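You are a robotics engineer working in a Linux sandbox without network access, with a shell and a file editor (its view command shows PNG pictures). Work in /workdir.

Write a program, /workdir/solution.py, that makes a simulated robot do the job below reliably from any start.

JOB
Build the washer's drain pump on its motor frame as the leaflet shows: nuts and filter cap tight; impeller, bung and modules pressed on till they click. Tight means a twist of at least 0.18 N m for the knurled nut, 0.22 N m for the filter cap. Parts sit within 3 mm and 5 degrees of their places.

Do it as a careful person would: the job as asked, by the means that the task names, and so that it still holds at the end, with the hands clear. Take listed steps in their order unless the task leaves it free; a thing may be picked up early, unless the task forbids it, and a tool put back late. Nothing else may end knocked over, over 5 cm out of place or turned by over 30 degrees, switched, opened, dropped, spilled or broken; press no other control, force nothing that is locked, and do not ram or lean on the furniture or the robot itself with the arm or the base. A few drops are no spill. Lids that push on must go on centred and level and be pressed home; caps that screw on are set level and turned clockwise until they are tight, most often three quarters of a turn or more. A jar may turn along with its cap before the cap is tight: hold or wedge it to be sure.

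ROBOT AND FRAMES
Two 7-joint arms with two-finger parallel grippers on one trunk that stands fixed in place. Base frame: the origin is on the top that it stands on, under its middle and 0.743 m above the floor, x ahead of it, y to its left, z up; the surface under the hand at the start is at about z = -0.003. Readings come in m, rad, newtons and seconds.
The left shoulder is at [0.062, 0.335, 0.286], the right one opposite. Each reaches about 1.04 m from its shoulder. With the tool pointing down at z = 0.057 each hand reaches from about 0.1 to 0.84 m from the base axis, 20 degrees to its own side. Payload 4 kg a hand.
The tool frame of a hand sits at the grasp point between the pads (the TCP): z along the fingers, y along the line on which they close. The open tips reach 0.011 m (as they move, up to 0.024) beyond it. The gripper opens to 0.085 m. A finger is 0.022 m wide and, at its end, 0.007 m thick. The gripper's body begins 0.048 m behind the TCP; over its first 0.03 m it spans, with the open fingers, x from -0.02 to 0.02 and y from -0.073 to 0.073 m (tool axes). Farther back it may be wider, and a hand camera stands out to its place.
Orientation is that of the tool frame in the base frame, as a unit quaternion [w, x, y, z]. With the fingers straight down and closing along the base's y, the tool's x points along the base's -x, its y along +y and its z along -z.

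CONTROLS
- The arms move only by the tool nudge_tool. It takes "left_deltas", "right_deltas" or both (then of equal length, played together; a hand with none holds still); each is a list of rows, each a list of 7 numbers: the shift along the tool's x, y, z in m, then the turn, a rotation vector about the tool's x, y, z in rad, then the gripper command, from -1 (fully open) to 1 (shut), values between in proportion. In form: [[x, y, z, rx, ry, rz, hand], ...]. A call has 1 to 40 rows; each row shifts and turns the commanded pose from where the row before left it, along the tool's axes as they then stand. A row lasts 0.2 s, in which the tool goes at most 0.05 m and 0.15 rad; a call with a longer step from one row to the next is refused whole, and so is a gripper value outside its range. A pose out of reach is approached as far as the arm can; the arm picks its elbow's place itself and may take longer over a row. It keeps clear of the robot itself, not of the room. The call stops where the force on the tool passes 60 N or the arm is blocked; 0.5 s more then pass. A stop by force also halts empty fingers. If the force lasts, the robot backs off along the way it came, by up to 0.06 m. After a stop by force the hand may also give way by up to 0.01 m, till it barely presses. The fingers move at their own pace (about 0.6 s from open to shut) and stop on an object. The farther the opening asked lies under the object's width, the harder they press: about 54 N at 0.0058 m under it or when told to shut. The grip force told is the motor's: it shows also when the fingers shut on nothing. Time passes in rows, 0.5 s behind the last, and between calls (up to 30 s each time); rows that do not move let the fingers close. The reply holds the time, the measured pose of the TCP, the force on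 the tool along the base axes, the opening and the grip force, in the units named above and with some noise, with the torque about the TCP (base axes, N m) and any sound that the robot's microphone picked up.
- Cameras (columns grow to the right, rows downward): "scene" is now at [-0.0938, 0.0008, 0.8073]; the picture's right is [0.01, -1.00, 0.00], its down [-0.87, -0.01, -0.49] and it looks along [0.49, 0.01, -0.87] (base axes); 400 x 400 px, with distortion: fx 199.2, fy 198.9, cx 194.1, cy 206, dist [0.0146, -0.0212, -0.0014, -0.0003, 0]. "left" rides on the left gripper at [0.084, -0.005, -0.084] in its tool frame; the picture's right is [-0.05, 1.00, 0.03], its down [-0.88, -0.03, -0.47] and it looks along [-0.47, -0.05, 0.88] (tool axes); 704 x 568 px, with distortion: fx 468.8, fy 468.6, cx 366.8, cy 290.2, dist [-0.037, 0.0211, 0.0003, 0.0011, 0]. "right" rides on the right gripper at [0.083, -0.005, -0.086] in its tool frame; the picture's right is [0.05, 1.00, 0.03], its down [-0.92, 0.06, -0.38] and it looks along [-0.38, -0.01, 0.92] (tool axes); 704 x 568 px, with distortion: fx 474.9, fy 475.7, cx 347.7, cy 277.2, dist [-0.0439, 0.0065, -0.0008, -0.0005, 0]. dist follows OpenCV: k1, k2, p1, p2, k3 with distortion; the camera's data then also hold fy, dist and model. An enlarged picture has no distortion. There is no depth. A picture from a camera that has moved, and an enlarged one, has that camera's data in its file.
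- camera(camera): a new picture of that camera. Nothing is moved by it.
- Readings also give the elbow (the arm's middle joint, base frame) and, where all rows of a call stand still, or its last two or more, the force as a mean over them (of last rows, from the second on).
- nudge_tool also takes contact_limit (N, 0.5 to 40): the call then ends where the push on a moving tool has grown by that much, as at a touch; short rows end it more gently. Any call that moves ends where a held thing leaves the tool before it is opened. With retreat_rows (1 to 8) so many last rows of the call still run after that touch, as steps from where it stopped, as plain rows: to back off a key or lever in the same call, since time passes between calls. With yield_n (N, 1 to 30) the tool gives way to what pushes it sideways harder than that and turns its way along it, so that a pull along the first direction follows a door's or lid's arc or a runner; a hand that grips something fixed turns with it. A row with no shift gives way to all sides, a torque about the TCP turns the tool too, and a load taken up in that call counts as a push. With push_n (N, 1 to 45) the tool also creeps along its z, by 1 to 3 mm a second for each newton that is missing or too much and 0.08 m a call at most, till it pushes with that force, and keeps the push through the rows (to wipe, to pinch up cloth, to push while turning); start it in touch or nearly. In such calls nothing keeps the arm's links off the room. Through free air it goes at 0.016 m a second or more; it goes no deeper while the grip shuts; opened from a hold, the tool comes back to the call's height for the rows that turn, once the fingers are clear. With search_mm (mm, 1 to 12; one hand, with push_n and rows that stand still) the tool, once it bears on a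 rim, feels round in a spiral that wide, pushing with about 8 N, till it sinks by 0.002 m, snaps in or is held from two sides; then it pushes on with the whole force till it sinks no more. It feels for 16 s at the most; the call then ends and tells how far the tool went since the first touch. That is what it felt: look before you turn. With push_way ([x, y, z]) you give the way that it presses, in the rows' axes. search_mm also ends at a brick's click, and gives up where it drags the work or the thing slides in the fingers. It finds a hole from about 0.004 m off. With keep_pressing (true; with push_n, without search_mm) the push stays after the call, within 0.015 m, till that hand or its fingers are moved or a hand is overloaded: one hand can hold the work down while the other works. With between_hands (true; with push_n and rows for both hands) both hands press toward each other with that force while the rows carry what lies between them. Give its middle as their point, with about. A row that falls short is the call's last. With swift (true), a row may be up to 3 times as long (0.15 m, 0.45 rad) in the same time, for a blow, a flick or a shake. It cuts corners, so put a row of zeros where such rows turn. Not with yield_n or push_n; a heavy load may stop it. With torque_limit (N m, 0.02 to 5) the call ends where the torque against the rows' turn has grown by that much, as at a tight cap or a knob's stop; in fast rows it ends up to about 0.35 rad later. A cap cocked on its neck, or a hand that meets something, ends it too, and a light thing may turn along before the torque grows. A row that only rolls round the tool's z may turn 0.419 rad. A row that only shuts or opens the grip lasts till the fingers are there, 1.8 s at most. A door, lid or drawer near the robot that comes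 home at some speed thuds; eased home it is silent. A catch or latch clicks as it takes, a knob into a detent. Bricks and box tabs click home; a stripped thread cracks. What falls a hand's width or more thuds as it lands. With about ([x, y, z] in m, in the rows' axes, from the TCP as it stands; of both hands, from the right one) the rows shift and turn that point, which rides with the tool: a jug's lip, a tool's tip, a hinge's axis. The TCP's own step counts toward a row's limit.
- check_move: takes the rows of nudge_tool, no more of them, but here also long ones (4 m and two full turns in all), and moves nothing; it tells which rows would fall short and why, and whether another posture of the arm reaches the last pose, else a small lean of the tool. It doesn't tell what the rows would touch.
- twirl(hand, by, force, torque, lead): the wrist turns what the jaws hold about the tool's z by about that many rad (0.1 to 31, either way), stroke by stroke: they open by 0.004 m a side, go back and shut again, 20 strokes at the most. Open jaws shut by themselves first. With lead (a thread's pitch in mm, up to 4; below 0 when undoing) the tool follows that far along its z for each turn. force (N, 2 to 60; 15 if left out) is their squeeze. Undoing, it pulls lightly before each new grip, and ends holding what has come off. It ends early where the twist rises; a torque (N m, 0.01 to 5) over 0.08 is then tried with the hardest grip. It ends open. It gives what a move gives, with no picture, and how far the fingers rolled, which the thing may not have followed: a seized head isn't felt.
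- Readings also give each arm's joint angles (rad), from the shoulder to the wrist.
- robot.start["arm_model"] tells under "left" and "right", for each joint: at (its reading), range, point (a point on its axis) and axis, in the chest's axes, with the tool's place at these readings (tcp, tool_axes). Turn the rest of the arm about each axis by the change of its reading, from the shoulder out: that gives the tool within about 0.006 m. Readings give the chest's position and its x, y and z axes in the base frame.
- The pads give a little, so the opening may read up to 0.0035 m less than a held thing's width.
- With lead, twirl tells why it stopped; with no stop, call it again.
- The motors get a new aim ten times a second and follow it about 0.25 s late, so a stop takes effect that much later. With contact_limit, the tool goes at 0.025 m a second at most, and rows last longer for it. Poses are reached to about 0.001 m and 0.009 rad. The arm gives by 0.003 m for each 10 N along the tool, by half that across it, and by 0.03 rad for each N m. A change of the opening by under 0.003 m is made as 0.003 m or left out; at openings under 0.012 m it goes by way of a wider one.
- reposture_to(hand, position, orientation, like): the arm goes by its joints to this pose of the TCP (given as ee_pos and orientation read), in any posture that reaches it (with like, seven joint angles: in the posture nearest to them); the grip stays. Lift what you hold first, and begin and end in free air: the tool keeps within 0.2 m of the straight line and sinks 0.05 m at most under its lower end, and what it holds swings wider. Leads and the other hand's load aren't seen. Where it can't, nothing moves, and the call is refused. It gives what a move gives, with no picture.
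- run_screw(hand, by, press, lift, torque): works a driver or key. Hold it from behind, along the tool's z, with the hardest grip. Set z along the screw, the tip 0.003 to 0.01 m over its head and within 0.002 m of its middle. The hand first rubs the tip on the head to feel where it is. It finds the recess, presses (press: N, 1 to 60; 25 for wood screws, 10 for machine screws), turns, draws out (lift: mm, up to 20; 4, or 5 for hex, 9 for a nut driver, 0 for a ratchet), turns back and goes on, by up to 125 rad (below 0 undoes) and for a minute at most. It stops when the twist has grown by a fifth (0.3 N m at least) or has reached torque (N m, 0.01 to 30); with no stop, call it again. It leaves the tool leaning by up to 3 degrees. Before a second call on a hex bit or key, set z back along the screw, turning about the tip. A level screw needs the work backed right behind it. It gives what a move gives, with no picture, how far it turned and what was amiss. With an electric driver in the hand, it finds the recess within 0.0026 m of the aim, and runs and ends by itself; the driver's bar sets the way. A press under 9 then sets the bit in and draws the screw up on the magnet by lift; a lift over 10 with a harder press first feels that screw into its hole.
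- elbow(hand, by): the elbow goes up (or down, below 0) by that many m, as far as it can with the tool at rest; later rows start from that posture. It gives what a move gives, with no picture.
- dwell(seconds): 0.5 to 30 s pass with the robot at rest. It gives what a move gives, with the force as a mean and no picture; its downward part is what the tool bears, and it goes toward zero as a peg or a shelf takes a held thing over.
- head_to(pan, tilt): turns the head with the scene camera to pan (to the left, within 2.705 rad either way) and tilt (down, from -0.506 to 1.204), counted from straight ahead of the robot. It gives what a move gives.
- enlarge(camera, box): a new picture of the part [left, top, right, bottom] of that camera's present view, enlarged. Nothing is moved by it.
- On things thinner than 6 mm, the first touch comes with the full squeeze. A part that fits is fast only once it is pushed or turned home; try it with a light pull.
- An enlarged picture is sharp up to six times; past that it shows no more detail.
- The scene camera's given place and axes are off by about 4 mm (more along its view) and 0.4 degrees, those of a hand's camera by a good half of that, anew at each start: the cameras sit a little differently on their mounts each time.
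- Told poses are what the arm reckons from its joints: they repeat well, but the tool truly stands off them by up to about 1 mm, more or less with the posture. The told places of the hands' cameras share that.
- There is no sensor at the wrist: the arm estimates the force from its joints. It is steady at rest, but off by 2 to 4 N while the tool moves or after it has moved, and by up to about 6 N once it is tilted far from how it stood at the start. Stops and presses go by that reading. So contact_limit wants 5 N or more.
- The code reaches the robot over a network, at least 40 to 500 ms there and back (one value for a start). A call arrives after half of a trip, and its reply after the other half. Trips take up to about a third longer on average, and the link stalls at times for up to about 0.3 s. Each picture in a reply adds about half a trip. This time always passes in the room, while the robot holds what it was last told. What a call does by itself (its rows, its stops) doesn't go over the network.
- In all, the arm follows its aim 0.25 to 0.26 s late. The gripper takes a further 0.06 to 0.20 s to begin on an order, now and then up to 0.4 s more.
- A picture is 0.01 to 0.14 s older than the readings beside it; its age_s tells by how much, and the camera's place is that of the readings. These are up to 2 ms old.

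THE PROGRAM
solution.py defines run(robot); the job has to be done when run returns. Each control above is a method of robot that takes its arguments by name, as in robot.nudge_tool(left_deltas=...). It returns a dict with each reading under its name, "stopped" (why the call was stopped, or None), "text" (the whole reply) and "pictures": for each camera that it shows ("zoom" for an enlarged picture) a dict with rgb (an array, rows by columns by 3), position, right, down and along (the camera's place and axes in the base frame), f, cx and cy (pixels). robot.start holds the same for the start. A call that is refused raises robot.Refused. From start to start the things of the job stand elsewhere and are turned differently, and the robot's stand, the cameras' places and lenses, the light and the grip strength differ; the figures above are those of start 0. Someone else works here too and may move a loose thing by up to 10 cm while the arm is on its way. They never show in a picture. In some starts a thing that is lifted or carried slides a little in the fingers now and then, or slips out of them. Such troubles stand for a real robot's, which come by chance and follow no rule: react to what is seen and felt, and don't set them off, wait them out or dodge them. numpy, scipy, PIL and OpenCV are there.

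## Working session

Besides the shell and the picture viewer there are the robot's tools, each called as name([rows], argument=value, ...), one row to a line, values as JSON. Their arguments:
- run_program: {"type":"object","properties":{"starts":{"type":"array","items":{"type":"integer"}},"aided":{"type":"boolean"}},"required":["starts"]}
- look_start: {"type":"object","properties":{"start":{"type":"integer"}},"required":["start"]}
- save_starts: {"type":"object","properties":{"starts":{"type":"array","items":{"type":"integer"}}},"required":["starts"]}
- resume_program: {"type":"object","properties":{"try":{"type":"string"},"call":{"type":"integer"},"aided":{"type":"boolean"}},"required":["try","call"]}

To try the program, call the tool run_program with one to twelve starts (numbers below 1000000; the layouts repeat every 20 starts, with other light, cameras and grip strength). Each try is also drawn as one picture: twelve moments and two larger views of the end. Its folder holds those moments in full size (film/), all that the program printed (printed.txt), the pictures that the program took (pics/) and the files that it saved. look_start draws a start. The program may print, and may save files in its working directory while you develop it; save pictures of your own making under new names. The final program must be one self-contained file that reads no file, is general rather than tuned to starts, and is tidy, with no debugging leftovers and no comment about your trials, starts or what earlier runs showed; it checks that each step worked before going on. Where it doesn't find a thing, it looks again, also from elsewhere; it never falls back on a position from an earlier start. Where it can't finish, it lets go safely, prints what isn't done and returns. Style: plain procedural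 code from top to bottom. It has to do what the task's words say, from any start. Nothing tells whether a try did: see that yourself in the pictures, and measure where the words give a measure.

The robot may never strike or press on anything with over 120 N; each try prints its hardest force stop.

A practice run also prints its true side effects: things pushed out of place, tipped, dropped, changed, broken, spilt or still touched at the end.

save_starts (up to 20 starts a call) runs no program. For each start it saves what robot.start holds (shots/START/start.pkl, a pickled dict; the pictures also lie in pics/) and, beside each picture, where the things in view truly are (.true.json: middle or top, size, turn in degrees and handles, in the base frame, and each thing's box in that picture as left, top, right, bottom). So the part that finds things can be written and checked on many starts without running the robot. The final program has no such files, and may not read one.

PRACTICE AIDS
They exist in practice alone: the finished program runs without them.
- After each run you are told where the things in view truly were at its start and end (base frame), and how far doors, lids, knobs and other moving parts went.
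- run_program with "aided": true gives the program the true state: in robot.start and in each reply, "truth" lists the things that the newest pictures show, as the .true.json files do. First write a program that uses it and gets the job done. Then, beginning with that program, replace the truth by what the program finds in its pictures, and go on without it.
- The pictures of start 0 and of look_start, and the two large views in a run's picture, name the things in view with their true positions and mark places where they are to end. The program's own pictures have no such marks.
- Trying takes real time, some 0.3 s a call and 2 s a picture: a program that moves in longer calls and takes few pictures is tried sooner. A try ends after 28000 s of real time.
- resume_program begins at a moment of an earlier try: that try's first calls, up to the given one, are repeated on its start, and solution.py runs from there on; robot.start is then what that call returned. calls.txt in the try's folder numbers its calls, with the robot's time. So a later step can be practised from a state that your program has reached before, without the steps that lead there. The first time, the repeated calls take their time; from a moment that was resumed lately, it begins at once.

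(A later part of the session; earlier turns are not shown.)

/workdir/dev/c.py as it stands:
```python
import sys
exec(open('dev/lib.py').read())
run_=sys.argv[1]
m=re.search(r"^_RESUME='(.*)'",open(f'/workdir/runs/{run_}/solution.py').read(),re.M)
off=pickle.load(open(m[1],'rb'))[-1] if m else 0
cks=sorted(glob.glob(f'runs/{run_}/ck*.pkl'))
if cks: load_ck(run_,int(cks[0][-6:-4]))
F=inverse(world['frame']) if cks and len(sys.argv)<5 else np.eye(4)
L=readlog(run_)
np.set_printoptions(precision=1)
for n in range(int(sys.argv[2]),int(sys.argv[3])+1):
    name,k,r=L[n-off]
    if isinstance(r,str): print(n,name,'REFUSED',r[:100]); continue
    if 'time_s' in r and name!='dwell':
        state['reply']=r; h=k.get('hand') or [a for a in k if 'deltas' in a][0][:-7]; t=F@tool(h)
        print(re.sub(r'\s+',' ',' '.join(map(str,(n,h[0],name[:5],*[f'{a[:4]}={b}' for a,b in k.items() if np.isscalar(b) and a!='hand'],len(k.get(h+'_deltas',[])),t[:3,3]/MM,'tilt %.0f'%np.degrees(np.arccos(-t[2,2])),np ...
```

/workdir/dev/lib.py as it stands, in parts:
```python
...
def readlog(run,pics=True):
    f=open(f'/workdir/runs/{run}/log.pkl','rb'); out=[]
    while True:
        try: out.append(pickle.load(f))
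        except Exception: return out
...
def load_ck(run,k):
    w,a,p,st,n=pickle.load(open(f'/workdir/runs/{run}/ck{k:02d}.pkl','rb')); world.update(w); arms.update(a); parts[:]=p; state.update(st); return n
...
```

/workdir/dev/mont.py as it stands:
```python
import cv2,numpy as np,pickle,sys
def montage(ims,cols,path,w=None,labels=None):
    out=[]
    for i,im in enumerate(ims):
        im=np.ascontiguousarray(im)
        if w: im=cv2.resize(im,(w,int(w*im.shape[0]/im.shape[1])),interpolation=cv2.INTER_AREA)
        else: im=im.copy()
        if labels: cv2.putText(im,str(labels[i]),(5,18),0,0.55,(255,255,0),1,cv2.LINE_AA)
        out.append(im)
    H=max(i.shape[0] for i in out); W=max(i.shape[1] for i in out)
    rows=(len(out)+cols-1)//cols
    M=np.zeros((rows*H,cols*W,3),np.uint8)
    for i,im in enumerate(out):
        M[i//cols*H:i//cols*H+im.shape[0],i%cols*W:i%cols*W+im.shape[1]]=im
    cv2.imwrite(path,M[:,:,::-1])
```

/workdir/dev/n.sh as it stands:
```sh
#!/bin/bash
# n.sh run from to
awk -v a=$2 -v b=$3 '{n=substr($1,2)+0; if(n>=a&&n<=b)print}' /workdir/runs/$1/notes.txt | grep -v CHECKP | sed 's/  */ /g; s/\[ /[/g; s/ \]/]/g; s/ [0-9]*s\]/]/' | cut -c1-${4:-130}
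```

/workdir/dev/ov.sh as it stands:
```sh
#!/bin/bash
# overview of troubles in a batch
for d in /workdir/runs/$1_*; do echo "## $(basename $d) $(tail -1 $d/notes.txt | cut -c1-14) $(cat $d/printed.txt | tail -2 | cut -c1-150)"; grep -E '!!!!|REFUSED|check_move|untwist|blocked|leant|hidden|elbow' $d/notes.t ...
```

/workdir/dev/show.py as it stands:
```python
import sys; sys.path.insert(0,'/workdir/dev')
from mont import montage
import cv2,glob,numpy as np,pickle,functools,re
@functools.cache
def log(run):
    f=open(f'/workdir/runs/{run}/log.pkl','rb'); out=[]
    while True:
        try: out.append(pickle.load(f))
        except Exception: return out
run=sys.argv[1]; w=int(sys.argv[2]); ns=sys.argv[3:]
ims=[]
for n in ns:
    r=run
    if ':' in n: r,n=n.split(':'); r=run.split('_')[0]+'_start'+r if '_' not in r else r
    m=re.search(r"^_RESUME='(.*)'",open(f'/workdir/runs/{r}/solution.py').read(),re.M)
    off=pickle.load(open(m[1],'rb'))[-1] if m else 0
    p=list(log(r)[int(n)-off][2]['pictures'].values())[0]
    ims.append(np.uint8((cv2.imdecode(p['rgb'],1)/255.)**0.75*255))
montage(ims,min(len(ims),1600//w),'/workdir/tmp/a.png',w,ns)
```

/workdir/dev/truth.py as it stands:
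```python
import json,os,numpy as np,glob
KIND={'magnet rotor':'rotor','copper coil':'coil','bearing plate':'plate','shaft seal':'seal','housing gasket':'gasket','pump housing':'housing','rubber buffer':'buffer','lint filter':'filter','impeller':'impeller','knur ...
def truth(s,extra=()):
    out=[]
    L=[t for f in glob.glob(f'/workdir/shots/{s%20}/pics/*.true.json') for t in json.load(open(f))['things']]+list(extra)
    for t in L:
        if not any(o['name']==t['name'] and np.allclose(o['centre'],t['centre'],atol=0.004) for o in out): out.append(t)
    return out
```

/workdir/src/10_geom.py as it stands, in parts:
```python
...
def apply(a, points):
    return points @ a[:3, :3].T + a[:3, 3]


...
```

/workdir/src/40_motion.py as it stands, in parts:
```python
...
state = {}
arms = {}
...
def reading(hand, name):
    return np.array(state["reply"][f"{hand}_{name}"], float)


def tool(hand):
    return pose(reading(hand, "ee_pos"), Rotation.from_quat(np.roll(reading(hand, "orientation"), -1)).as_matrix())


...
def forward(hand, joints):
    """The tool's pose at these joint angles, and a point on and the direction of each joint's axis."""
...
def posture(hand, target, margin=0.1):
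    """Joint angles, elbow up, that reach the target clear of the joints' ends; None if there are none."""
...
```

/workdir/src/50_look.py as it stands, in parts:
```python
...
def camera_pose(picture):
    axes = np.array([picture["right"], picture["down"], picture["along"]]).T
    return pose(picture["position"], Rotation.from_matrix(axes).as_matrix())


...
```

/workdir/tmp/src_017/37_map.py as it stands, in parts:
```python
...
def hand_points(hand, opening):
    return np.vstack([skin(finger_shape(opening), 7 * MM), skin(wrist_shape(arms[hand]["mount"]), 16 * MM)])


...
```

```bash
cd /workdir; dev/ov.sh 024
```

```text
## 024_start40 [701 1396s] pi 
[2] untwist right [-1.78 0.49 -1.11 1.44 0.13 1.73 2.23]
[139] hidden 0.14
[241] ! the seal slipped out of the fingers
[318] ! the seal is not in its seat
[622] elbow 0.07762005383893444 [0.29 -0.16 0.59] [0.25 -0.3 0.66] [0.69 -1.2 -0.29] ['right hand out of reach
## 024_start41 [806 1620s] pi 
[120] ! the coil is not where it was
[149] hidden 0.38
[174] hidden 0.47
[227] ! the gasket slipped out of the fingers
[271] elbow 0.06668549847425542 [0.21 0.03 0.54] [0.25 0.13 0.6] [1.09 0.39 -0.21] ['left hand out of reach, a
[288] ! the gasket slipped out of the fingers
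[340] ! the gasket is not in its seat
## 024_start43 [205 411s] kep Gave up, as the left hand did not get to its place. Not fitted: rotor, coil, coil, plate, gasket, seal, impeller, housing, buffer, buffer, nut, nut, f
[98] ! stopped in row 5 (left hand): the held thing left the tool; the commanded pose is now the measured one
[101] ! the rotor slipped out of the fingers
[119] ! the rotor slipped out of the fingers
[139] ! the left hand did not get to its place
[164] ! the left hand did not get to its place
[169] ! the left hand did not get to its place
[194] ! the left hand did not get to its place
[199] ! the left hand did not get to its place
## 024_start46 [548 925s] !!! Gave up, as the nut did not come tight. Not fitted: nut, nut, filter, cap, capacitor, cut-out, bung
[135] hidden 0.48
[284] ! the seal sticks on the shaft
[377] ! the buffer is not between the fingers
[382] ! the buffer is not where it was
[391] elbow 0.1512291282840228 [-0.02 0.01 0.55] [-0.04 0.32 0.69] [0.47 0.29 -0.41] ['left hand out of reach,
[494] ! the nut did not come tight
[503] ! the nut did not come tight
[512] ! the nut did not come tight
[521] ! the nut did not come tight
[530] ! the nut did not come tight
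[539] ! the nut did not come tight
[548] ! the nut did not come tight
## 024_start49 [752 1526s] !! Gave up, as neither hand gets at the cut-out. Not fitted: cut-out, bung
[5] elbow 0.03779426270792752 [0.31 0.41 0.62] [0.27 0.33 0.65] [0.25 0.2 0.2] ['left hand out of reach, appro
[139] hidden 0.44
[167] hidden 0.09
[390] ! the buffer has turned in the fingers
[404] ! the buffer is not where it was
[459] ! the buffer does not go on
[615] ! stopped in row 6 (right hand): the held thing left the tool; the commanded pose is now the measured on
[618] ! the cap slipped out of the fingers
[725] blocked at [-0.29 0.61 9.31]
[726] ! the fingers met something on the way to the cut-out
[733] blocked at [0.32 0.38 15.75]
[734] ! the fingers met something on the way to the cut-out
[743] blocked at [-2.02 -2.1 12.67]
[744] ! the fingers met something on the way to the cut-out
[751] blocked at [0.01 0.11 15.06]
[752] ! the fingers met something on the way to the cut-out
[752] ! neither hand gets at the cut-out
[752] ! neither hand gets at the cut-out
[752] ! neither hand gets at the cut-out
## 024_start51 [889 1993s] pi 
[5] elbow 0.03410357976141731 [0.3 0.4 0.62] [0.27 0.34 0.65] [-0.35 0. 0.] ['left hand out of reach, approach
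[214] ! the gasket slipped out of the fingers
[253] check_move right hand would fall short: row 23 (row 23: the arm would meet the other arm; short by 0.009
[255] REFUSED reposture_to it found no way there; nothing moved
[284] ! the gasket slipped out of the fingers
[328] elbow 0.0431505247286732 [0.16 0.1 0.63] [0.19 0.2 0.67] [0.41 -0.07 0.35] ['left hand out of reach, app
[415] ! the seal is not in its seat
[557] ! the nut is not between the fingers
[562] ! the nut is not where it was
[842] ! the bung does not go on
```

```bash
cd /workdir && dev/n.sh 024_start43 80 170 | grep -v -E 'found [^r]|frame'; python dev/c.py 024_start43 134 139 w; python dev/show.py 024_start43 320 93 95 99 115 117 133 135 140 && echo ok
```

```text
[85] left [433.83 173.15 -4.87] 0.9259061469833847
[85] blue 3.0073528 0.0
[85] found rotor [0.34 0.49 -0.] 0.8973477889772252
[85] == plan rotor left 0.01 lean 0 
[89] sight rotor left 0.94 [0.12 0.26 0.] [0.02 -0.02 -1.1]
[93] gripped 20.8 of 21.3, 46 N, 0.92 [0.1 -0.5 -0.] [0.18 -0.6 0.01]
[95] kept 0.94/0.92
[98] !!!! TROUBLE stopped in row 5 (left hand): the held thing left the tool; the commanded pose is now the measured one
[99] kept 0.10/0.92
[99] slip 0.29 [0.02 0.48 0.32] [0.66 0. 0.02]
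[101] !!!! TROUBLE the rotor slipped out of the fingers
[107] found rotor [0.34 0.45 -0.] 0.34710714955074573
[107] found rotor [0.36 0.45 0.01] 0.7752308225633018
[107] == plan rotor left 0.51 lean -10 halfway
[111] sight rotor left 0.92 [-0.4 -0.97 -0.01] [-0.01 0.02 -0.9]
[115] gripped 20.8 of 21.3, 41 N, 0.83 [-0.32 0.23 0.01] [0.65 0.19 -0.14]
[117] kept 0.02/0.83
[117] slip 0.03 [0.17 0.03 -0.05] [0.01 -5.62 0.01]
[119] !!!! TROUBLE the rotor slipped out of the fingers
[125] found rotor [0.34 0.51 -0.] 0.3408993563858987
[125] found rotor [0.31 0.51 0.01] 0.5959182175713954
[125] == plan rotor left 1.63 lean -40 halfway
[129] sight rotor left 0.60 [-0.36 -0.66 0.01] [-0.01 0.03 -1.11]
[133] gripped 21.3 of 21.3, 42 N, 0.66 [-1.43 -0.95 -1.02] [-0.1 -1.34 -0.24]
[135] kept 0.65/0.65
[139] !!!! TROUBLE the left hand did not get to its place
[140] kept 0.47/0.65
[140] slip 0.61 [0.15 -0.03 -0.5] [0.06 -1.56 0.13]
[145] kept 0.62/0.65
[149] == plan rotor left 0.07 lean -40 halfway
[154] sight rotor left 0.57 [1.45 1. 0.01] [0.02 0.01 0.04]
[158] gripped 20.8 of 21.3, 45 N, 0.66 [-0.68 0.18 0.31] [0.4 0.15 -0.05]
[160] kept 0.62/0.66
[164] !!!! TROUBLE the left hand did not get to its place
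[165] kept 0.57/0.66
[169] !!!! TROUBLE the left hand did not get to its place
[170] kept 0.45/0.66
[170] slip 0.60 [0.39 -0.02 -0.91] [0.16 -2.23 0.22]
134 l nudge 6 [338.7 509.7 62.4] tilt 40 [ 1.3 -1.5 1.8] w21.3 
136 l nudge 2 [338. 510. 106.5] tilt 40 [ 2. -2.2 0.2] w21.3 
138 l nudge 20 [257. -63.4 102.6] tilt 50 [-1.5 3.4 1. ] w21.3 
139 l nudge 3 [258.2 -62.7 51.8] tilt 51 [-4.3 4.3 18.6] w21.3 
ok
```

View /workdir/tmp/a.png

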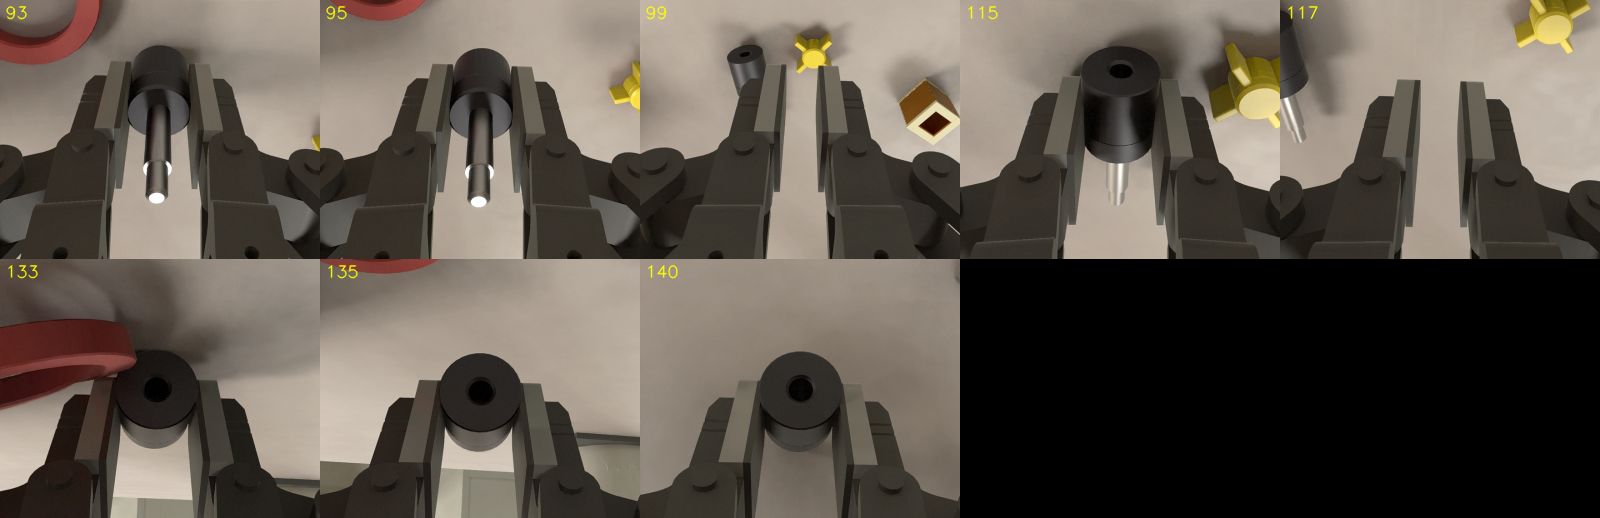

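```bash
cd /workdir && python - <<'E'
exec(open('dev/lib.py').read())
L=readlog('024_start43'); load_ck('024_start43',0)
for n in (138,139,163,164):
    state['reply']=r=L[n][2]; t=tool('left'); print(n,t[:3,3],'x',t[:3,0],'z',t[:3,2],r['left_joint angles'],r['left_elbow'],r['left_wrist_force'],r['left_wrist_torque'],[l for l in r['text'].split('\n') if not l.startswith(('time_s','left_','right_','chest','head'))]); p=apply(t,hand_points('left',0.021)); print(p[p[:,2].argmin()], apply(t,arms['left']['mount'][:3,3]))
E
ls runs/024_start43/film
```

```text
138 [ 0.257 -0.063  0.103] x [0.554 0.331 0.764] z [ 0.661  0.382 -0.646] [1.772, 0.892, 0.307, 1.632, 0.564, 1.162, -2.423] [0.0001, 0.0071, 0.5489] [-1.5, 3.4, 1.0] [-0.25, 0.07, -0.41] ["left joints allow a turn about the tool's z of: [5.934, -0.175]"]
[ 0.258 -0.042  0.078] [ 0.242 -0.068  0.216]
139 [ 0.258 -0.063  0.052] x [0.542 0.326 0.775] z [ 0.668  0.392 -0.633] [1.773, 1.005, 0.309, 1.618, 0.557, 1.098, -2.478] [-0.0061, -0.0198, 0.51] [-4.3, 4.3, 18.6] [0.06, -0.24, -0.16] ["left joints allow a turn about the tool's z of: [6.109, 0.0]"]
[ 0.259 -0.041  0.028] [ 0.241 -0.069  0.165]
163 [ 0.259 -0.062  0.156] x [0.559 0.317 0.766] z [ 0.662  0.386 -0.642] [1.784, 0.798, 0.333, 1.613, 0.557, 1.253, -2.328] [0.0021, 0.033, 0.5778] [-2.5, 2.0, 0.7] [-0.08, -0.05, -0.31] ["left joints allow a turn about the tool's z of: [5.934, -0.524]"]
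[ 0.278 -0.072  0.132] [ 0.243 -0.069  0.269]
164 [ 0.259 -0.062  0.051] x [0.546 0.318 0.775] z [ 0.669  0.392 -0.632] [1.785, 1.009, 0.332, 1.618, 0.541, 1.091, -2.457] [-0.01, -0.0201, 0.5079] [-2.2, 4.0, 21.0] [0.09, -0.16, -0.01] ["left joints allow a turn about the tool's z of: [5.934, 0.0]"]
[ 0.278 -0.071  0.028] [ 0.242 -0.069  0.165]
00_0s.png
01_21s.png
02_51s.png
03_79s.png
04_95s.png
05_114s.png
06_173s.png
07_210s.png
08_251s.png
09_298s.png
10_373s.png
11_427s.png
```

```bash
cd /workdir && python - <<'E'
exec(open('dev/lib.py').read())
ims=[];ns=[]
for s in range(40):
    st=pickle.load(open(f'shots/{s}/start.pkl','rb')); p=st['pictures']['scene']
    if abs(p['position'][0]+0.09)>0.1 or abs(p['position'][1])>0.1:
        print(s,np.round(p['position'],2),end='; ')
        if len(ims)<3: ims.append(p['rgb']); ns.append(str(s))
montage(ims,3,'tmp/a.png',530,ns)
E
```

```text
20 [-0.53 -1.92  1.36]; 
```

View /workdir/tmp/a.png

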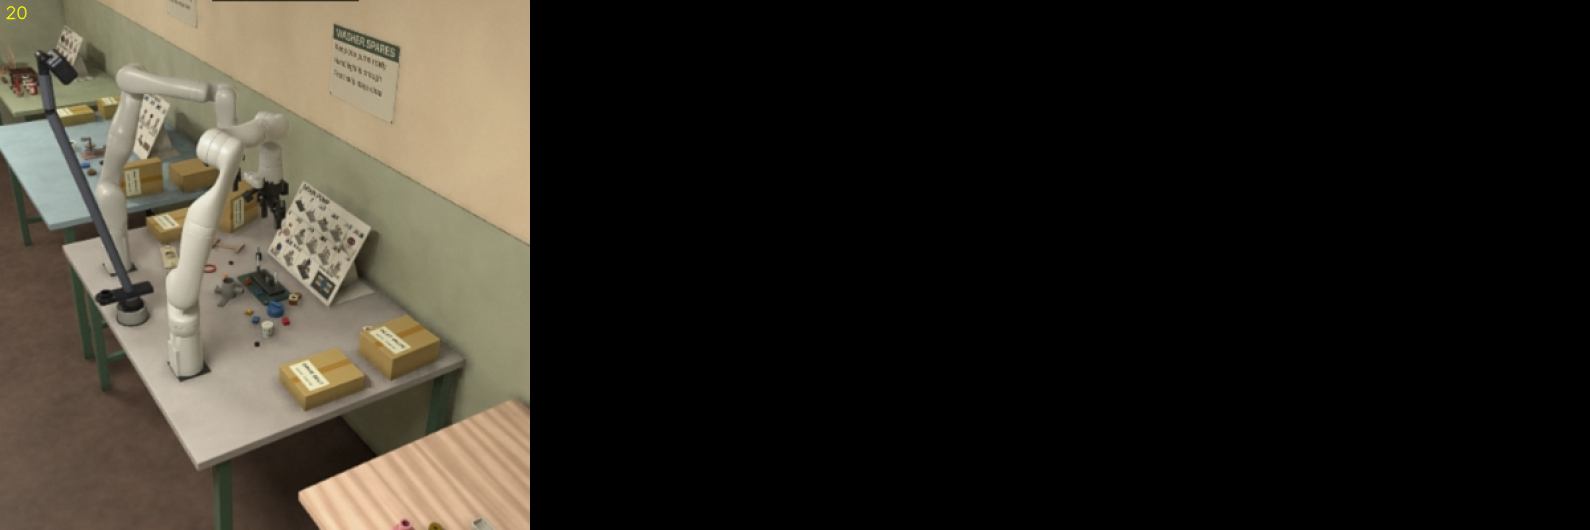

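```bash
cd /workdir && python - <<'E'
exec(open('dev/lib.py').read())
st=pickle.load(open('shots/20/start.pkl','rb')); p=st['pictures']['scene']; e=camera_pose(p); k=p['rgb'].shape[1]/530
for px in ((132,318),(128,288),(150,288),(100,298),(90,200),(50,110),(42,58),(70,78)):
    r=e[:3,:3]@np.r_[(np.array(px)*k-[p['cx'],p['cy']])/p['f'],1]; print(px,e[:3,3]-r*e[1,3]/r[1])
for run_,off,ns,h in (('024_start43',0,(138,139,164),'left'),('022_start0',257,(693,694,755),'left'),('017_start4',0,(643,836),'right'),('023_start0',662,(700,760),'left')):
    L=readlog(run_); load_ck(run_,int(sorted(glob.glob(f'runs/{run_}/ck*'))[0][-6:-4]))
    for n in ns:
        state['reply']=r=L[n-off][2]; t,pts,ax=forward(h,reading(h,'joint angles')); print(run_,n,'elbow',pts[3],'ax',ax[3],'j5',pts[4],'wrist',pts[5],'ax',ax[5])
        j=posture(h,tool(h),0)
        if j is not None: print('      planned',forward(h,j)[1][3],j)
print(arms['left']['model']['range'].T)
E
```

```text
(132, 318) [ 0.002  0.    -0.002]
(128, 288) [-0.     0.     0.118]
(150, 288) [0.074 0.    0.096]
(100, 298) [-0.095  0.     0.108]
(90, 200) [-0.084  0.     0.452]
(50, 110) [-0.158  0.     0.738]
(42, 58) [-0.157  0.     0.878]
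(70, 78) [-0.092  0.     0.817]
024_start43 138 elbow [-0.     0.007  0.549] ax [ 0.972 -0.005  0.235] j5 [ 0.032 -0.118  0.385] wrist [ 0.052 -0.181  0.302] ax [ 0.744 -0.432  0.51 ]
      planned [0.061 0.006 0.555] [ 1.583  0.878  0.     1.622  0.754  1.282 -2.585]
024_start43 139 elbow [-0.006 -0.02   0.51 ] ax [ 0.966 -0.032  0.257] j5 [ 0.03  -0.129  0.336] wrist [ 0.051 -0.184  0.248] ax [ 0.735 -0.477  0.481]
      planned [ 0.06  -0.022  0.517] [ 1.585  0.99   0.     1.608  0.779  1.23  -2.66 ]
024_start43 164 elbow [-0.01  -0.02   0.508] ax [ 0.961 -0.031  0.276] j5 [ 0.029 -0.129  0.335] wrist [ 0.052 -0.184  0.247] ax [ 0.736 -0.466  0.491]
      planned [ 0.061 -0.022  0.517] [ 1.584  0.99   0.     1.61   0.781  1.229 -2.653]
022_start0 693 elbow [-0.018 -0.03   0.489] ax [0.781 0.166 0.602] j5 [ 0.107 -0.068  0.327] wrist [ 0.173 -0.087  0.246] ax [ 0.46  -0.703  0.542]
      planned [0.153 0.01  0.544] [1.305 0.912 0.    1.906 1.542 0.843 0.414]
022_start0 694 elbow [-0.017 -0.033  0.485] ax [0.789 0.153 0.595] j5 [ 0.106 -0.07   0.321] wrist [ 0.171 -0.088  0.239] ax [ 0.43  -0.744  0.512]
      planned [0.152 0.006 0.538] [1.31  0.929 0.    1.903 1.553 0.856 0.399]
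022_start0 755 elbow [0.129 0.    0.538] ax [0.962 0.258 0.095] j5 [ 0.147 -0.016  0.331] wrist [ 0.159 -0.023  0.226] ax [ 0.127 -0.988  0.084]
      planned [0.158 0.008 0.539] [1.292 0.926 0.    2.117 1.71  0.922 0.159]
017_start4 643 elbow [-0.017  0.028  0.493] ax [-0.831  0.128 -0.542] j5 [0.094 0.065 0.321] wrist [0.153 0.084 0.235] ax [-0.452 -0.755 -0.475]
      planned [ 0.14  -0.002  0.537] [ 1.347  0.932  0.     1.929  1.468  0.901 -2.785]
017_start4 836 elbow [-0.006  0.038  0.478] ax [-0.83   0.128 -0.543] j5 [0.102 0.125 0.322] wrist [0.159 0.168 0.244] ax [-0.598 -0.425 -0.68 ]
      planned [0.135 0.014 0.516] [ 1.372  0.991  0.     1.629  1.248  0.969 -2.495]
023_start0 700 elbow [-0.015 -0.031  0.49 ] ax [0.793 0.16  0.588] j5 [ 0.107 -0.07   0.325] wrist [ 0.171 -0.089  0.243] ax [ 0.448 -0.723  0.526]
      planned [0.151 0.009 0.542] [1.31  0.918 0.    1.901 1.537 0.853 0.413]
023_start0 760 elbow [0.152 0.013 0.547] ax [0.955 0.294 0.042] j5 [ 0.159 -0.003  0.339] wrist [ 0.166 -0.01   0.234] ax [ 0.076 -0.994  0.073]
      planned [0.165 0.017 0.547] [1.265 0.902 0.    2.156 1.793 0.892 0.101]
[[-3.054 -2.199 -3.054  0.035 -3.054 -2.042 -3.054]
 [ 3.054  2.199  3.054  2.531  3.054  2.042  3.054]]
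```

```bash
cd /workdir && dev/n.sh 024_start41 205 375 120 | grep -v -E 'frame|elbow'; echo; dev/n.sh 024_start51 195 350 120 | grep -v -E 'frame|elbow'
```

```text
[205] pic seat plate 0.87 [0.22 0.46 -0.33] 0.41
[205] == plan gasket right 0.23 lean 10 
[212] sight gasket right 0.93 [1.55 0.3 -0.04] [0.13 -0.09 -2.06]
[218] gripped 46.4 of 52.6, 0 N, 0.56 [0.23 0.56 -0.63] [-0.28 1.1 -0.05]
[220] gasket share 0.52
[225] gasket share 0.03
[227] !!!! TROUBLE the gasket slipped out of the fingers
[275] askew 0.8973660841665082 [[-0.19 0.27 0.94]
[275] == plan gasket left 0.01 lean -15 
[278] sight gasket left 0.64 [-0.8 -0.39 0.] [-0.01 0.03 -7.89]
[284] gripped 46.4 of 52.6, 0 N, 0.89 [0.22 0.34 1.89] [-0.32 0.14 -0.02]
[286] gasket share 0.02
[288] !!!! TROUBLE the gasket slipped out of the fingers
[301] askew 0.9058299128708567 [[-0.21 0.31 0.93]
[301] == plan gasket left 0.01 lean -20 
[304] sight gasket left 0.77 [0.24 -1.15 -0.] [0.01 -0.03 0.36]
[310] gripped 47.5 of 52.6, 0 N, 0.85 [2.06 0.55 4.09] [0.18 1.05 -1.68]
[312] gasket share 0.74
[317] gasket share 0.78
[324] pic down
[324] end [0.27 -0.76 0.72]
[328] pic seat gasket 0.15 [-0.45 -0.32 22.18] 0.52
[332] pic seat gasket 0.18 [-4.01 0.3 16.45] 0.53
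[336] pic seat gasket 0.12 [-6.21 1.18 -7.45] 0.47
[340] pic seat gasket 0.16 [0.61 4.91 18.17] 0.54
[340] !!!! TROUBLE the gasket is not in its seat
[349] askew 0.9990932253360281 [[-0.2 -0.26 0.94]
[349] == plan gasket left 0.11 lean 17 
[352] sight gasket left 0.99 [-0.26 -0.87 0.01] [0.06 0.09 0.76]
[358] gripped 46.4 of 52.6, 1 N, 0.48 [-1.86 1.36 6.2] [0.75 1.22 0.03]
[360] gasket share 0.88
[365] gasket share 0.87
[372] pic down
[372] end [0.21 -2.07 2.62]

[195] pic seat plate 0.78 [0.12 -0.26 -0.15] 0.43
[195] == plan gasket right 0.50 lean 20 
[199] sight gasket right 0.89 [-0.37 0.41 -0.02] [0.04 0.03 -1.12]
[205] gripped 49.3 of 54.8, 0 N, 0.71 [1.37 -0.68 -0.8] [0.04 -0.79 0.02]
[207] gasket share 0.50
[212] gasket share -0.00
[214] !!!! TROUBLE the gasket slipped out of the fingers
[252] found gasket [0.21 0.42 -0.] 0.9946361682639417
[252] == plan gasket right 0.48 lean 20 
[253] check_move right hand would fall short: row 23 (row 23: the arm would meet the other arm; short by 0.009 m and 0.0
[255] REFUSED reposture_to it found no way there; nothing moved
[269] sight gasket right 0.81 [-0.23 0.64 -0.02] [0.03 0.02 -1.81]
[275] gripped 49.3 of 54.8, 1 N, 0.78 [0.78 0.23 -0.17] [0.27 0.25 0.1]
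[277] gasket share 0.77
[282] gasket share 0.10
[284] !!!! TROUBLE the gasket slipped out of the fingers
[332] askew 1.0137727196340522 [[-0.16 0.31 0.94]
[332] == plan gasket left 0.11 lean -17 
[335] sight gasket left 0.86 [-0.74 -0.01 -0.01] [0.04 -0.06 -8.09]
[341] gripped 49.3 of 54.8, 0 N, 0.96 [0.66 0.4 1.64] [0.44 -0.46 -0.28]
[343] gasket share 0.60
[347] gasket share 0.26
```

```bash
cd /workdir && python dev/show.py 024_start41 266 218 220 225 278 284 286 312 324 328 352 372 51:205 51:207 51:212 51:277 51:282 51:343 51:347 && echo ok; grep -h 'gasket share\|plan gasket' runs/024_start4[069]/notes.txt; dev/n.sh 024_start51 350 362 | grep -v frame;  dev/n.sh 024_start41 373 385 | grep seat
```

```text
ok
[196 294s] == plan gasket left 0.10 lean 0 
[210 315s] gasket share 0.88
[215 320s] gasket share 0.87
[197 301s] == plan gasket right 0.10 lean 0 
[211 323s] gasket share 0.93
[216 328s] gasket share 0.92
[197 287s] == plan gasket right 0.13 lean 0 
[211 312s] gasket share 0.93
[216 317s] gasket share 0.93
[354] pic down
[354] end [0.18 0.3 1.03]
[358] pic seat gasket 0.85 [0.03 0.22 2.79] 0.48
[358] == plan seal right 0.00 lean -0 
[376] pic seat gasket 0.55 [-0.81 -1.25 -2.38] 0.41
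```

View /workdir/tmp/a.png

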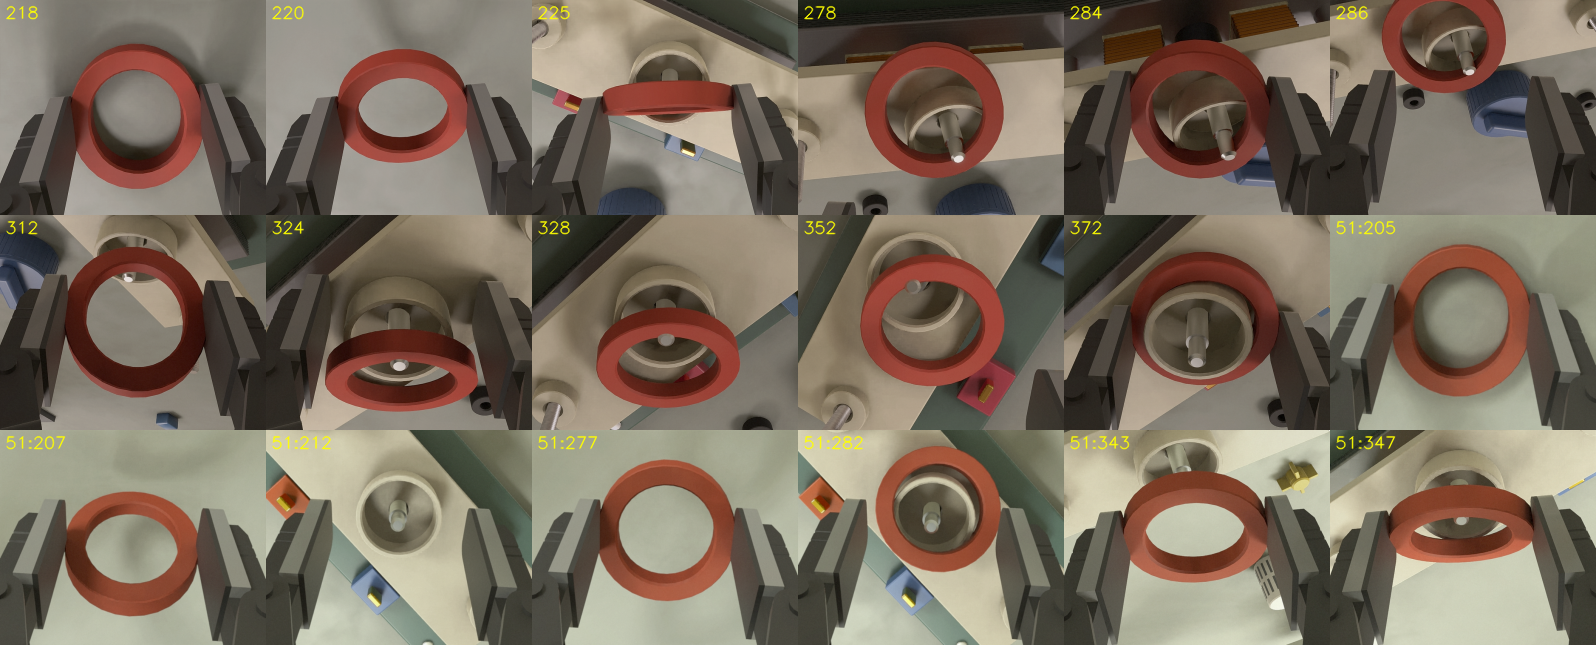

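```bash
cd /workdir && for s in 40 41 46 49 51; do echo "# $s"; awk '/plan seal/,/plan impeller/' runs/024_start$s/notes.txt | grep -E 'tip|lowered|pressed|pushed|seat|TROUB' | sed 's/  */ /g; s/\[ /[/g; s/ \]/]/g; s/ [0-9]*s\]/]/' | cut -c1-75; done; dev/n.sh 024_start46 470 503 170 | grep -v -E 'frame|kept'; python dev/c.py 024_start46 488 494
```

```text
# 40
[241] !!!! TROUBLE the seal slipped out of the fingers
[289] tip [0.97 -0.84 -2.86] [-2.4 0.4 8.8]
[291] lowered [1.17 -1.14 4.57] [-2.7 0.4 14.7] False None
[299] pressed [3.22 -2.44 14.89] [-2. 1.8 0.6] -29.91623740432263
[300] pushed [13.02 -9.24 -0.31]
[304] pic seat seal 0.76 [-0.2 -0.65 18.16] 0.16
[310] pic seat seal 0.57 [-1.38 0. 13.74] 0.47
[314] pic seat seal 0.56 [-1.05 0.19 13.88] 0.47
[318] pic seat seal 0.49 [-0.12 -0. 16.9] 0.48
[318] !!!! TROUBLE the seal is not in its seat
[323] pressed [2.28 0.11 13.11] [-0.3 0. -2.] -14.917865603917935
[324] pushed [4.18 0.41 12.51]
[331] pressed [-0.06 0.83 -0.14] [-3.6 2.8 14.3] -80.10385075673032
[335] pic seat seal 0.90 [0.07 0.01 0.12] 0.63
# 41
[397] tip [0.31 0.66 -4.11] [-0.4 0.7 5.4]
[399] lowered [0.51 0.96 3.85] [-2. -1.5 12.6] False None
[407] pressed [0.96 0.53 13.3] [-0.3 -2.3 2.2] -29.77778039447987
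[408] pushed [1.96 0.73 12.5]
[415] pressed [0.43 -0.16 12.76] [-1.9 -0.2 3.8] 35.63860305832782
[416] pushed [2.73 1.04 6.46]
[423] pressed [1.09 0.74 -0.22] [-4.1 -1.8 13.4] -29.53798810148366
[427] pic seat seal 0.95 [0.34 0.5 -0.68] 0.64
# 46
[247] tip [0.5 0.87 -3.05] [-2.2 2.1 6.4]
[249] lowered [1.1 1.27 4.07] [-3.9 2. 12.9] False None
[257] pressed [0.69 1.31 14.37] [-3. 1.8 2.9] 29.688703881591742
[258] pushed [3.19 2.71 14.07]
[265] pressed [0.81 0.05 12.76] [0. -0.6 3.3] -36.12619770719946
[266] pushed [0.91 0.85 11.96]
[273] pressed [1.48 0.49 14.13] [-1.7 2. 1.6] 29.0217693390916
[274] pushed [3.78 2.59 13.43]
[281] pressed [0.72 -0.52 13.91] [-2.1 -0.4 2.5] -36.6401820599205
[282] pushed [1.92 -0.22 12.61]
[284] !!!! TROUBLE the seal sticks on the shaft
[289] pressed [0.96 0.42 12.67] [-1.2 0.3 2.9] -30.04294254891129
[290] pushed [2.66 0.12 6.67]
[297] pressed [1.62 1.68 5.41] [-5.3 -0.3 24.] 35.045744729899354
[298] pushed [1.72 1.98 3.91]
[305] pressed [0.5 0.14 -0.2] [-4. -1.8 14.4] -30.433890645739268
[309] pic seat seal 0.95 [-0.06 -0.06 0.71] 0.64
# 49
[246] tip [0.47 0.41 -3.99] [-0.3 -1.3 3.8]
[248] lowered [0.77 1.11 4.98] [-2. -2.4 13.1] False None
[256] pressed [1.24 0.87 14.2] [-0.4 -2.5 -0.3] 29.815668451492634
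[257] pushed [4.94 3.47 12.7]
[264] pressed [0.45 0.84 11.86] [-1.2 -2. 1.6] 95.1210057467288
[265] pushed [0.55 2.74 6.86]
[272] pressed [2.25 0.31 6.56] [0.2 -1.9 0.5] 29.561844845648938
[273] pushed [2.75 0.81 5.16]
[280] pressed [0.6 1.45 4.49] [-2.8 -2.6 20.] 94.8601206045747
[281] pushed [2.6 1.95 -0.51]
[285] pic seat seal 0.95 [-1.18 -0.07 0.35] 0.59
# 51
[379] tip [1.22 0.73 -1.46] [0.2 -0.1 7.8]
[386] tip [0.48 0.04 -4.55] [-0.1 -0.2 5.4]
[388] lowered [1.28 1.44 6.04] [-2.4 -1.7 15.5] False None
[396] pressed [3.01 1.88 13.93] [-1.3 -0.5 0.9] 44.747380927262526
[397] pushed [10.11 8.48 0.13]
[401] pic seat seal 0.86 [0.12 0.07 17.49] 0.19
[407] pic seat seal 0.50 [-0.81 0.09 13.66] 0.53
[411] pic seat seal 0.43 [-0.7 0.23 13.93] 0.54
[415] pic seat seal 0.57 [-0.13 -0.68 15.36] 0.55
[415] !!!! TROUBLE the seal is not in its seat
[420] pressed [2.07 0.1 13.16] [-1.9 0. 3.7] 0.009673455595231396
[421] pushed [3.37 -0.1 12.46]
[428] pressed [1.32 -0.69 8.1] [-0.3 0.5 0.3] -65.24996532949602
[429] pushed [1.52 -0.69 6.7]
[436] pressed [1. 0.52 5.07] [-3.2 -0.7 2.3] 0.162106010958892
[437] pushed [1. 0.12 -0.53]
[441] pic seat seal 0.97 [-0.01 -0.78 -0.56] 0.65
[480] lowered [-0.37 -0.45 8.05] [-2.4 2.8 2.3] True None
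[481] push 12 {'search_mm': 3} [-0.6 1.4 1.1] ['the left tool went since the first touch: [-0.001, 0.0003, -0.0079]', 'stopped in row 8 (left hand): it sank and bears aga
[481] searched [-1.37 0.05 -0.05]
[482] end [-1.37 0.05 -0.05]
[491] twirl [-1.44 0.37 -0.25] ['fingers rolled: 15.882', 'strokes: 6']
[492] twirl [-1.14 -1.13 2.45] ['fingers rolled: 8.744', 'strokes: 4', 'stopped: the grip shut on nothing']
[494] !!!! TROUBLE the nut did not come tight
[501] twirl [1.23 -1.16 5.45] ['fingers rolled: 0.0', 'strokes: 0', 'stopped: the grip shut on nothing']
[503] !!!! TROUBLE the nut did not come tight
489 l nudge 3 [ 62.3 -0.2 150.2] tilt 0 [-0.5 1.3 -0.6] w32.8 
490 l nudge cont=8 9 [ 62.6 0.2 119. ] tilt 0 [-0.1 2.3 0.8] w32.8 
491 l twirl by=25 forc=30 torq=0.33 lead=1.0 0 [ 62.1 -1.5 119.6] tilt 1 [-0.1 1.9 0.9] w35.6 
492 l twirl by=25 forc=30 torq=0.33 lead=1.0 0 [ 63.6 -1.1 122.3] tilt 1 [0.8 1.3 0.5] w0.0 the grip shut on nothing
493 l nudge 1 [ 63.6 -1.1 122.3] tilt 1 [0.8 1.3 0.5] w36.9 
494 l nudge 6 [ 63.8 -1.8 182.5] tilt 1 [-0.7 3.3 1.4] w36.9 
```

```bash
cd /workdir && F='frame|elbow|kept|found'; dev/n.sh 024_start46 366 392 110 | grep -v -E "$F"; echo; dev/n.sh 024_start49 365 490 100 | grep -v -E "$F|sight"; echo; dev/n.sh 024_start51 545 563 110 | grep -v -E "$F";  dev/n.sh 024_start51 805 892 100 | grep -v -E "$F|sight"
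```

```text
[367] pic seat housing 0.59 [0.29 0.48 -1.74] 0.37
[367] == plan buffer right 0.00 lean -0 
[371] sight buffer right 0.97 [1.34 -1.1 0.01] [-0.01 0. -1.46]
[375] gripped 14.0 of 17.0, 0 N, 0.19 [-0.12 0.01 0.64] [0.34 1.74 0.]
[377] !!!! TROUBLE the buffer is not between the fingers
[377] == plan buffer right 0.00 lean -0 
[382] sight buffer right 0.00 [9.16 1.42 0.] [-0. 0. 0.]
[382] !!!! TROUBLE the buffer is not where it was
[392] == plan buffer right 0.00 lean 0 

[372] gripped 15.6 of 16.8, 10 N, 0.81 [0.46 0.53 -0.41] [-0.96 0.63 -0.01]
[383] tip [0.95 0.61 -1.46] [-0.3 -1. 7.1]
[385] lowered [1.45 1.51 5.57] [-0.2 -1.8 12.2] False None
[386] push 12 {'search_mm': 3} [0.7 -0.1 0.3] ['the right tool went since the first touch: [0.0013, 
[386] searched [2.85 7.61 -2.43]
[387] slip 0.85 [2.29 -0.2 -9.02] [0.06 22.87 -0.]
[390] !!!! TROUBLE the buffer has turned in the fingers
[399] == plan buffer right 0.00 lean 0 
[404] !!!! TROUBLE the buffer is not where it was
[413] == plan buffer right 0.00 lean -0 
[423] gripped 15.6 of 16.8, 8 N, 0.95 [-0.5 -0.4 -0.01] [-0.99 -0.39 -0.01]
[434] tip [-0.14 0.75 -1.5] [-1. -2.4 6.1]
[436] lowered [0.96 0.95 13.14] [1.2 0.1 -1.9] True None
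[437] push 12 {'search_mm': 3} [1.4 -0.5 -0.9] ['the right tool went since the first touch: [-0.0006
[437] searched [0.46 0.45 13.04]
[438] slip 0.92 [1.43 -0.03 -4.91] [-0.01 14.32 0.01]
[444] tip [0.11 0.1 4.48] [-1. 0.3 -0.1]
[446] lowered [1.21 0.9 14.71] [1.4 1.8 -0.2] True None
[447] push 12 {'search_mm': 3} [4. 4.7 3.1] ['the right tool went since the first touch: [0.001, 0.0
[447] searched [1.91 1.8 14.11]
[448] slip 0.95 [-1.13 0.08 -3.44] [0.03 -6.89 -0.07]
[454] tip [0.88 0.96 -3.48] [1.7 -0.4 5.3]
[456] lowered [0.58 0.96 7.06] [-0.6 -2.9 14.8] False None
[457] push 12 {'search_mm': 3} [1.9 5.8 9.] ['the right tool went since the first touch: [0.0006, 0.
[457] searched [0.88 1.36 7.06]
[458] slip 0.92 [-1.18 0.01 -9.31] [0.01 3.52 0.02]
[459] !!!! TROUBLE the buffer does not go on
[460] slip 0.95 [2.34 -0.01 1.83] [0.01 -9.69 -0.03]
[469] == plan buffer right 0.00 lean 0 
[478] gripped 16.0 of 16.8, 9 N, 0.95 [0.05 0.15 0.09] [-0.33 0.24 -0.01]
[489] tip [-0.24 -0.16 -6.31] [0.7 -1.2 -0.1]

[546] pic seat buffer 0.96 [-0.03 0.02 1.15] 0.45
[546] == plan nut left 0.00 lean -0 
[551] sight nut left 0.97 [-0.5 0.13 -0.] [-0. 0. -0.44]
[555] gripped 15.6 of 25.4, 0 N, 0.24 [-0.12 -0.04 0.38] [-1.16 0.64 -0.]
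[557] !!!! TROUBLE the nut is not between the fingers
[557] == plan nut left 0.00 lean -0 
[562] sight nut left 0.02 [-5.31 12.58 0.] [-0. -0. -0.02]
[562] !!!! TROUBLE the nut is not where it was
[812] gripped 15.6 of 15.7, 50 N, 0.67 [1.07 0.24 -0.38] [0.4 0.21 -0.07]
[823] lowered [-0.43 -0.38 7.3] [1.2 0.5 1.1] True None
[824] push 12 {'search_mm': 3} [2.6 -1.9 1.5] ['the right tool went since the first touch: [-0.0007,
[824] searched [-1.13 -1.78 6.5]
[831] lowered [-0.58 -0.68 8.53] [-1. -1.9 0.7] True None
[832] push 12 {'search_mm': 3} [0.9 -1.7 1.3] ['the right tool went since the first touch: [-0.0012,
[832] searched [-1.68 -2.18 6.63]
[839] lowered [-0.42 -0.69 8.14] [-0.5 -1.3 -0.3] True None
[840] push 12 {'search_mm': 3} [-0.4 -2.6 2.7] ['the right tool went since the first touch: [-0.0016
[840] searched [-2.32 -1.49 6.94]
[842] !!!! TROUBLE the bung does not go on
[852] == plan bung right 0.24 lean -10 
[861] gripped 15.6 of 15.7, 44 N, 0.74 [-0.06 -0.01 0.13] [-0.17 -0.3 0.03]
[872] lowered [0.05 -0.85 7.03] [1.2 -0.4 -0.7] True None
[873] push 12 {'search_mm': 3} [-1.2 -1.6 0.6] ['the right tool went since the first touch: [-0.0005
[873] searched [-0.25 -2.35 5.93]
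[880] lowered [0.08 -0.74 7.51] [-1.7 -2.4 -0.9] True None
[881] push 12 {'search_mm': 3} [-0.3 -2.1 -0.1] ['the right tool went since the first touch: [-0.001
[881] searched [-1.02 -2.04 5.61]
[883] push 18 {} [-3.8 -7.3 17.2] []
[884] push 32 {} [-5.1 -10.9 29.7] ['heard: snap']
[884] end [-0.32 -1.44 -1.79]
[889] pic seat bung 0.89 [-0.02 -0.4 0.36] 0.58
```

```bash
cd /workdir && dev/n.sh 024_start49 700 745 100 | grep -E 'plan|slot|sight'; python dev/show.py 024_start49 400 723 731 741 749 && echo ok; grep -h -A12 -E 'plan (bung|capac|cut-out|impel)' runs/024_start4[01]/notes.txt | grep -E 'plan|lowered|searched|heard' | cut -c1-90
```

```text
[711] sight cut-out right 0.98 [-0.04 0.38 0.] [-0.01 -0.02 -0.88]
[712] pic slot 0.591655
[717] sight cut-out right 0.98 [0.32 0.4 -0.01] [0. 0.02 -0.54]
[718] pic slot -0.032693386
[718] == plan cut-out right 2.25 lean -40 
[723] sight cut-out right 0.98 [-0.72 0.12 0.] [-0. 0.01 0.1]
[726] == plan cut-out right 2.02 lean 30 halfway
[731] sight cut-out right 0.99 [0.49 -0.72 0.01] [0. 0. 0.4]
[734] == plan cut-out left 2.00 lean -30 halfway
[741] sight cut-out left 0.98 [-0.49 0.05 -0.02] [0.02 0.03 -0.11]
[744] == plan cut-out left 2.02 lean 30 halfway
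ok
[335 510s] == plan impeller right 0.00 lean -0 
[354 534s] lowered [ 0.55 -0.05  0.64] [-3.1 -0.4  4.1] False None
[356 536s] push 18 {} [-5.4 -2.9 17. ] ['heard: snap']
[581 1178s] == plan capacitor left 0.40 lean 40 
[602 1219s] lowered [ 0.77  0.04 10.14] [0.1 2.  1.6] True None
[603 1236s] searched [ 1.77 -3.46  6.24]
[607 1243s] push 45 {} [-1.5  4.5 44.1] ['heard: snap']
[624 1270s] == plan cut-out right 0.00 lean 0 halfway
[643 1304s] == plan cut-out left 0.26 lean 40 
[665 1340s] lowered [-0.21 -0.41  5.33] [-1.3  0.9  0.2] True None
[667 1342s] push 18 {} [-4.5  1.  17.2] ['heard: snap']
[672 1347s] == plan bung left 0.23 lean -10 
[692 1377s] lowered [-0.03 -1.12  6.25] [ 0.2 -1.4  0. ] True None
[693 1387s] searched [-1.33 -0.92  5.35]
[696 1391s] push 32 {} [-7.3  6.7 31.1] ['heard: snap']
[427 623s] == plan impeller left 0.00 lean -0 
[448 651s] lowered [-0.21 -0.06  1.59] [1.  0.6 2.5] True None
[450 653s] push 18 {} [-2.4  3.6 18.4] ['heard: snap']
[686 1415s] == plan capacitor left 0.25 lean 40 
[708 1450s] lowered [-0.29  0.73  8.62] [-0.7  1.7 -0.4] True None
[709 1458s] push 12 {'search_mm': 3} [ 1.2  3.3 -1.1] ['the left tool went since the first
[709 1458s] searched [-1.79  0.63 -0.88]
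[723 1472s] == plan cut-out right 0.25 lean 40 
[744 1504s] lowered [-1.23  0.52  8.87] [-3.7 -0.6  2.5] True None
[745 1513s] searched [-3.53 -0.28  0.87]
[775 1572s] == plan bung left 0.24 lean -10 
[797 1604s] lowered [0.63 0.95 6.35] [0.7 0.8 0.4] True None
[798 1611s] searched [-0.57  1.95  5.25]
[801 1616s] push 32 {} [-5.7 10.5 31.4] ['heard: snap']
```

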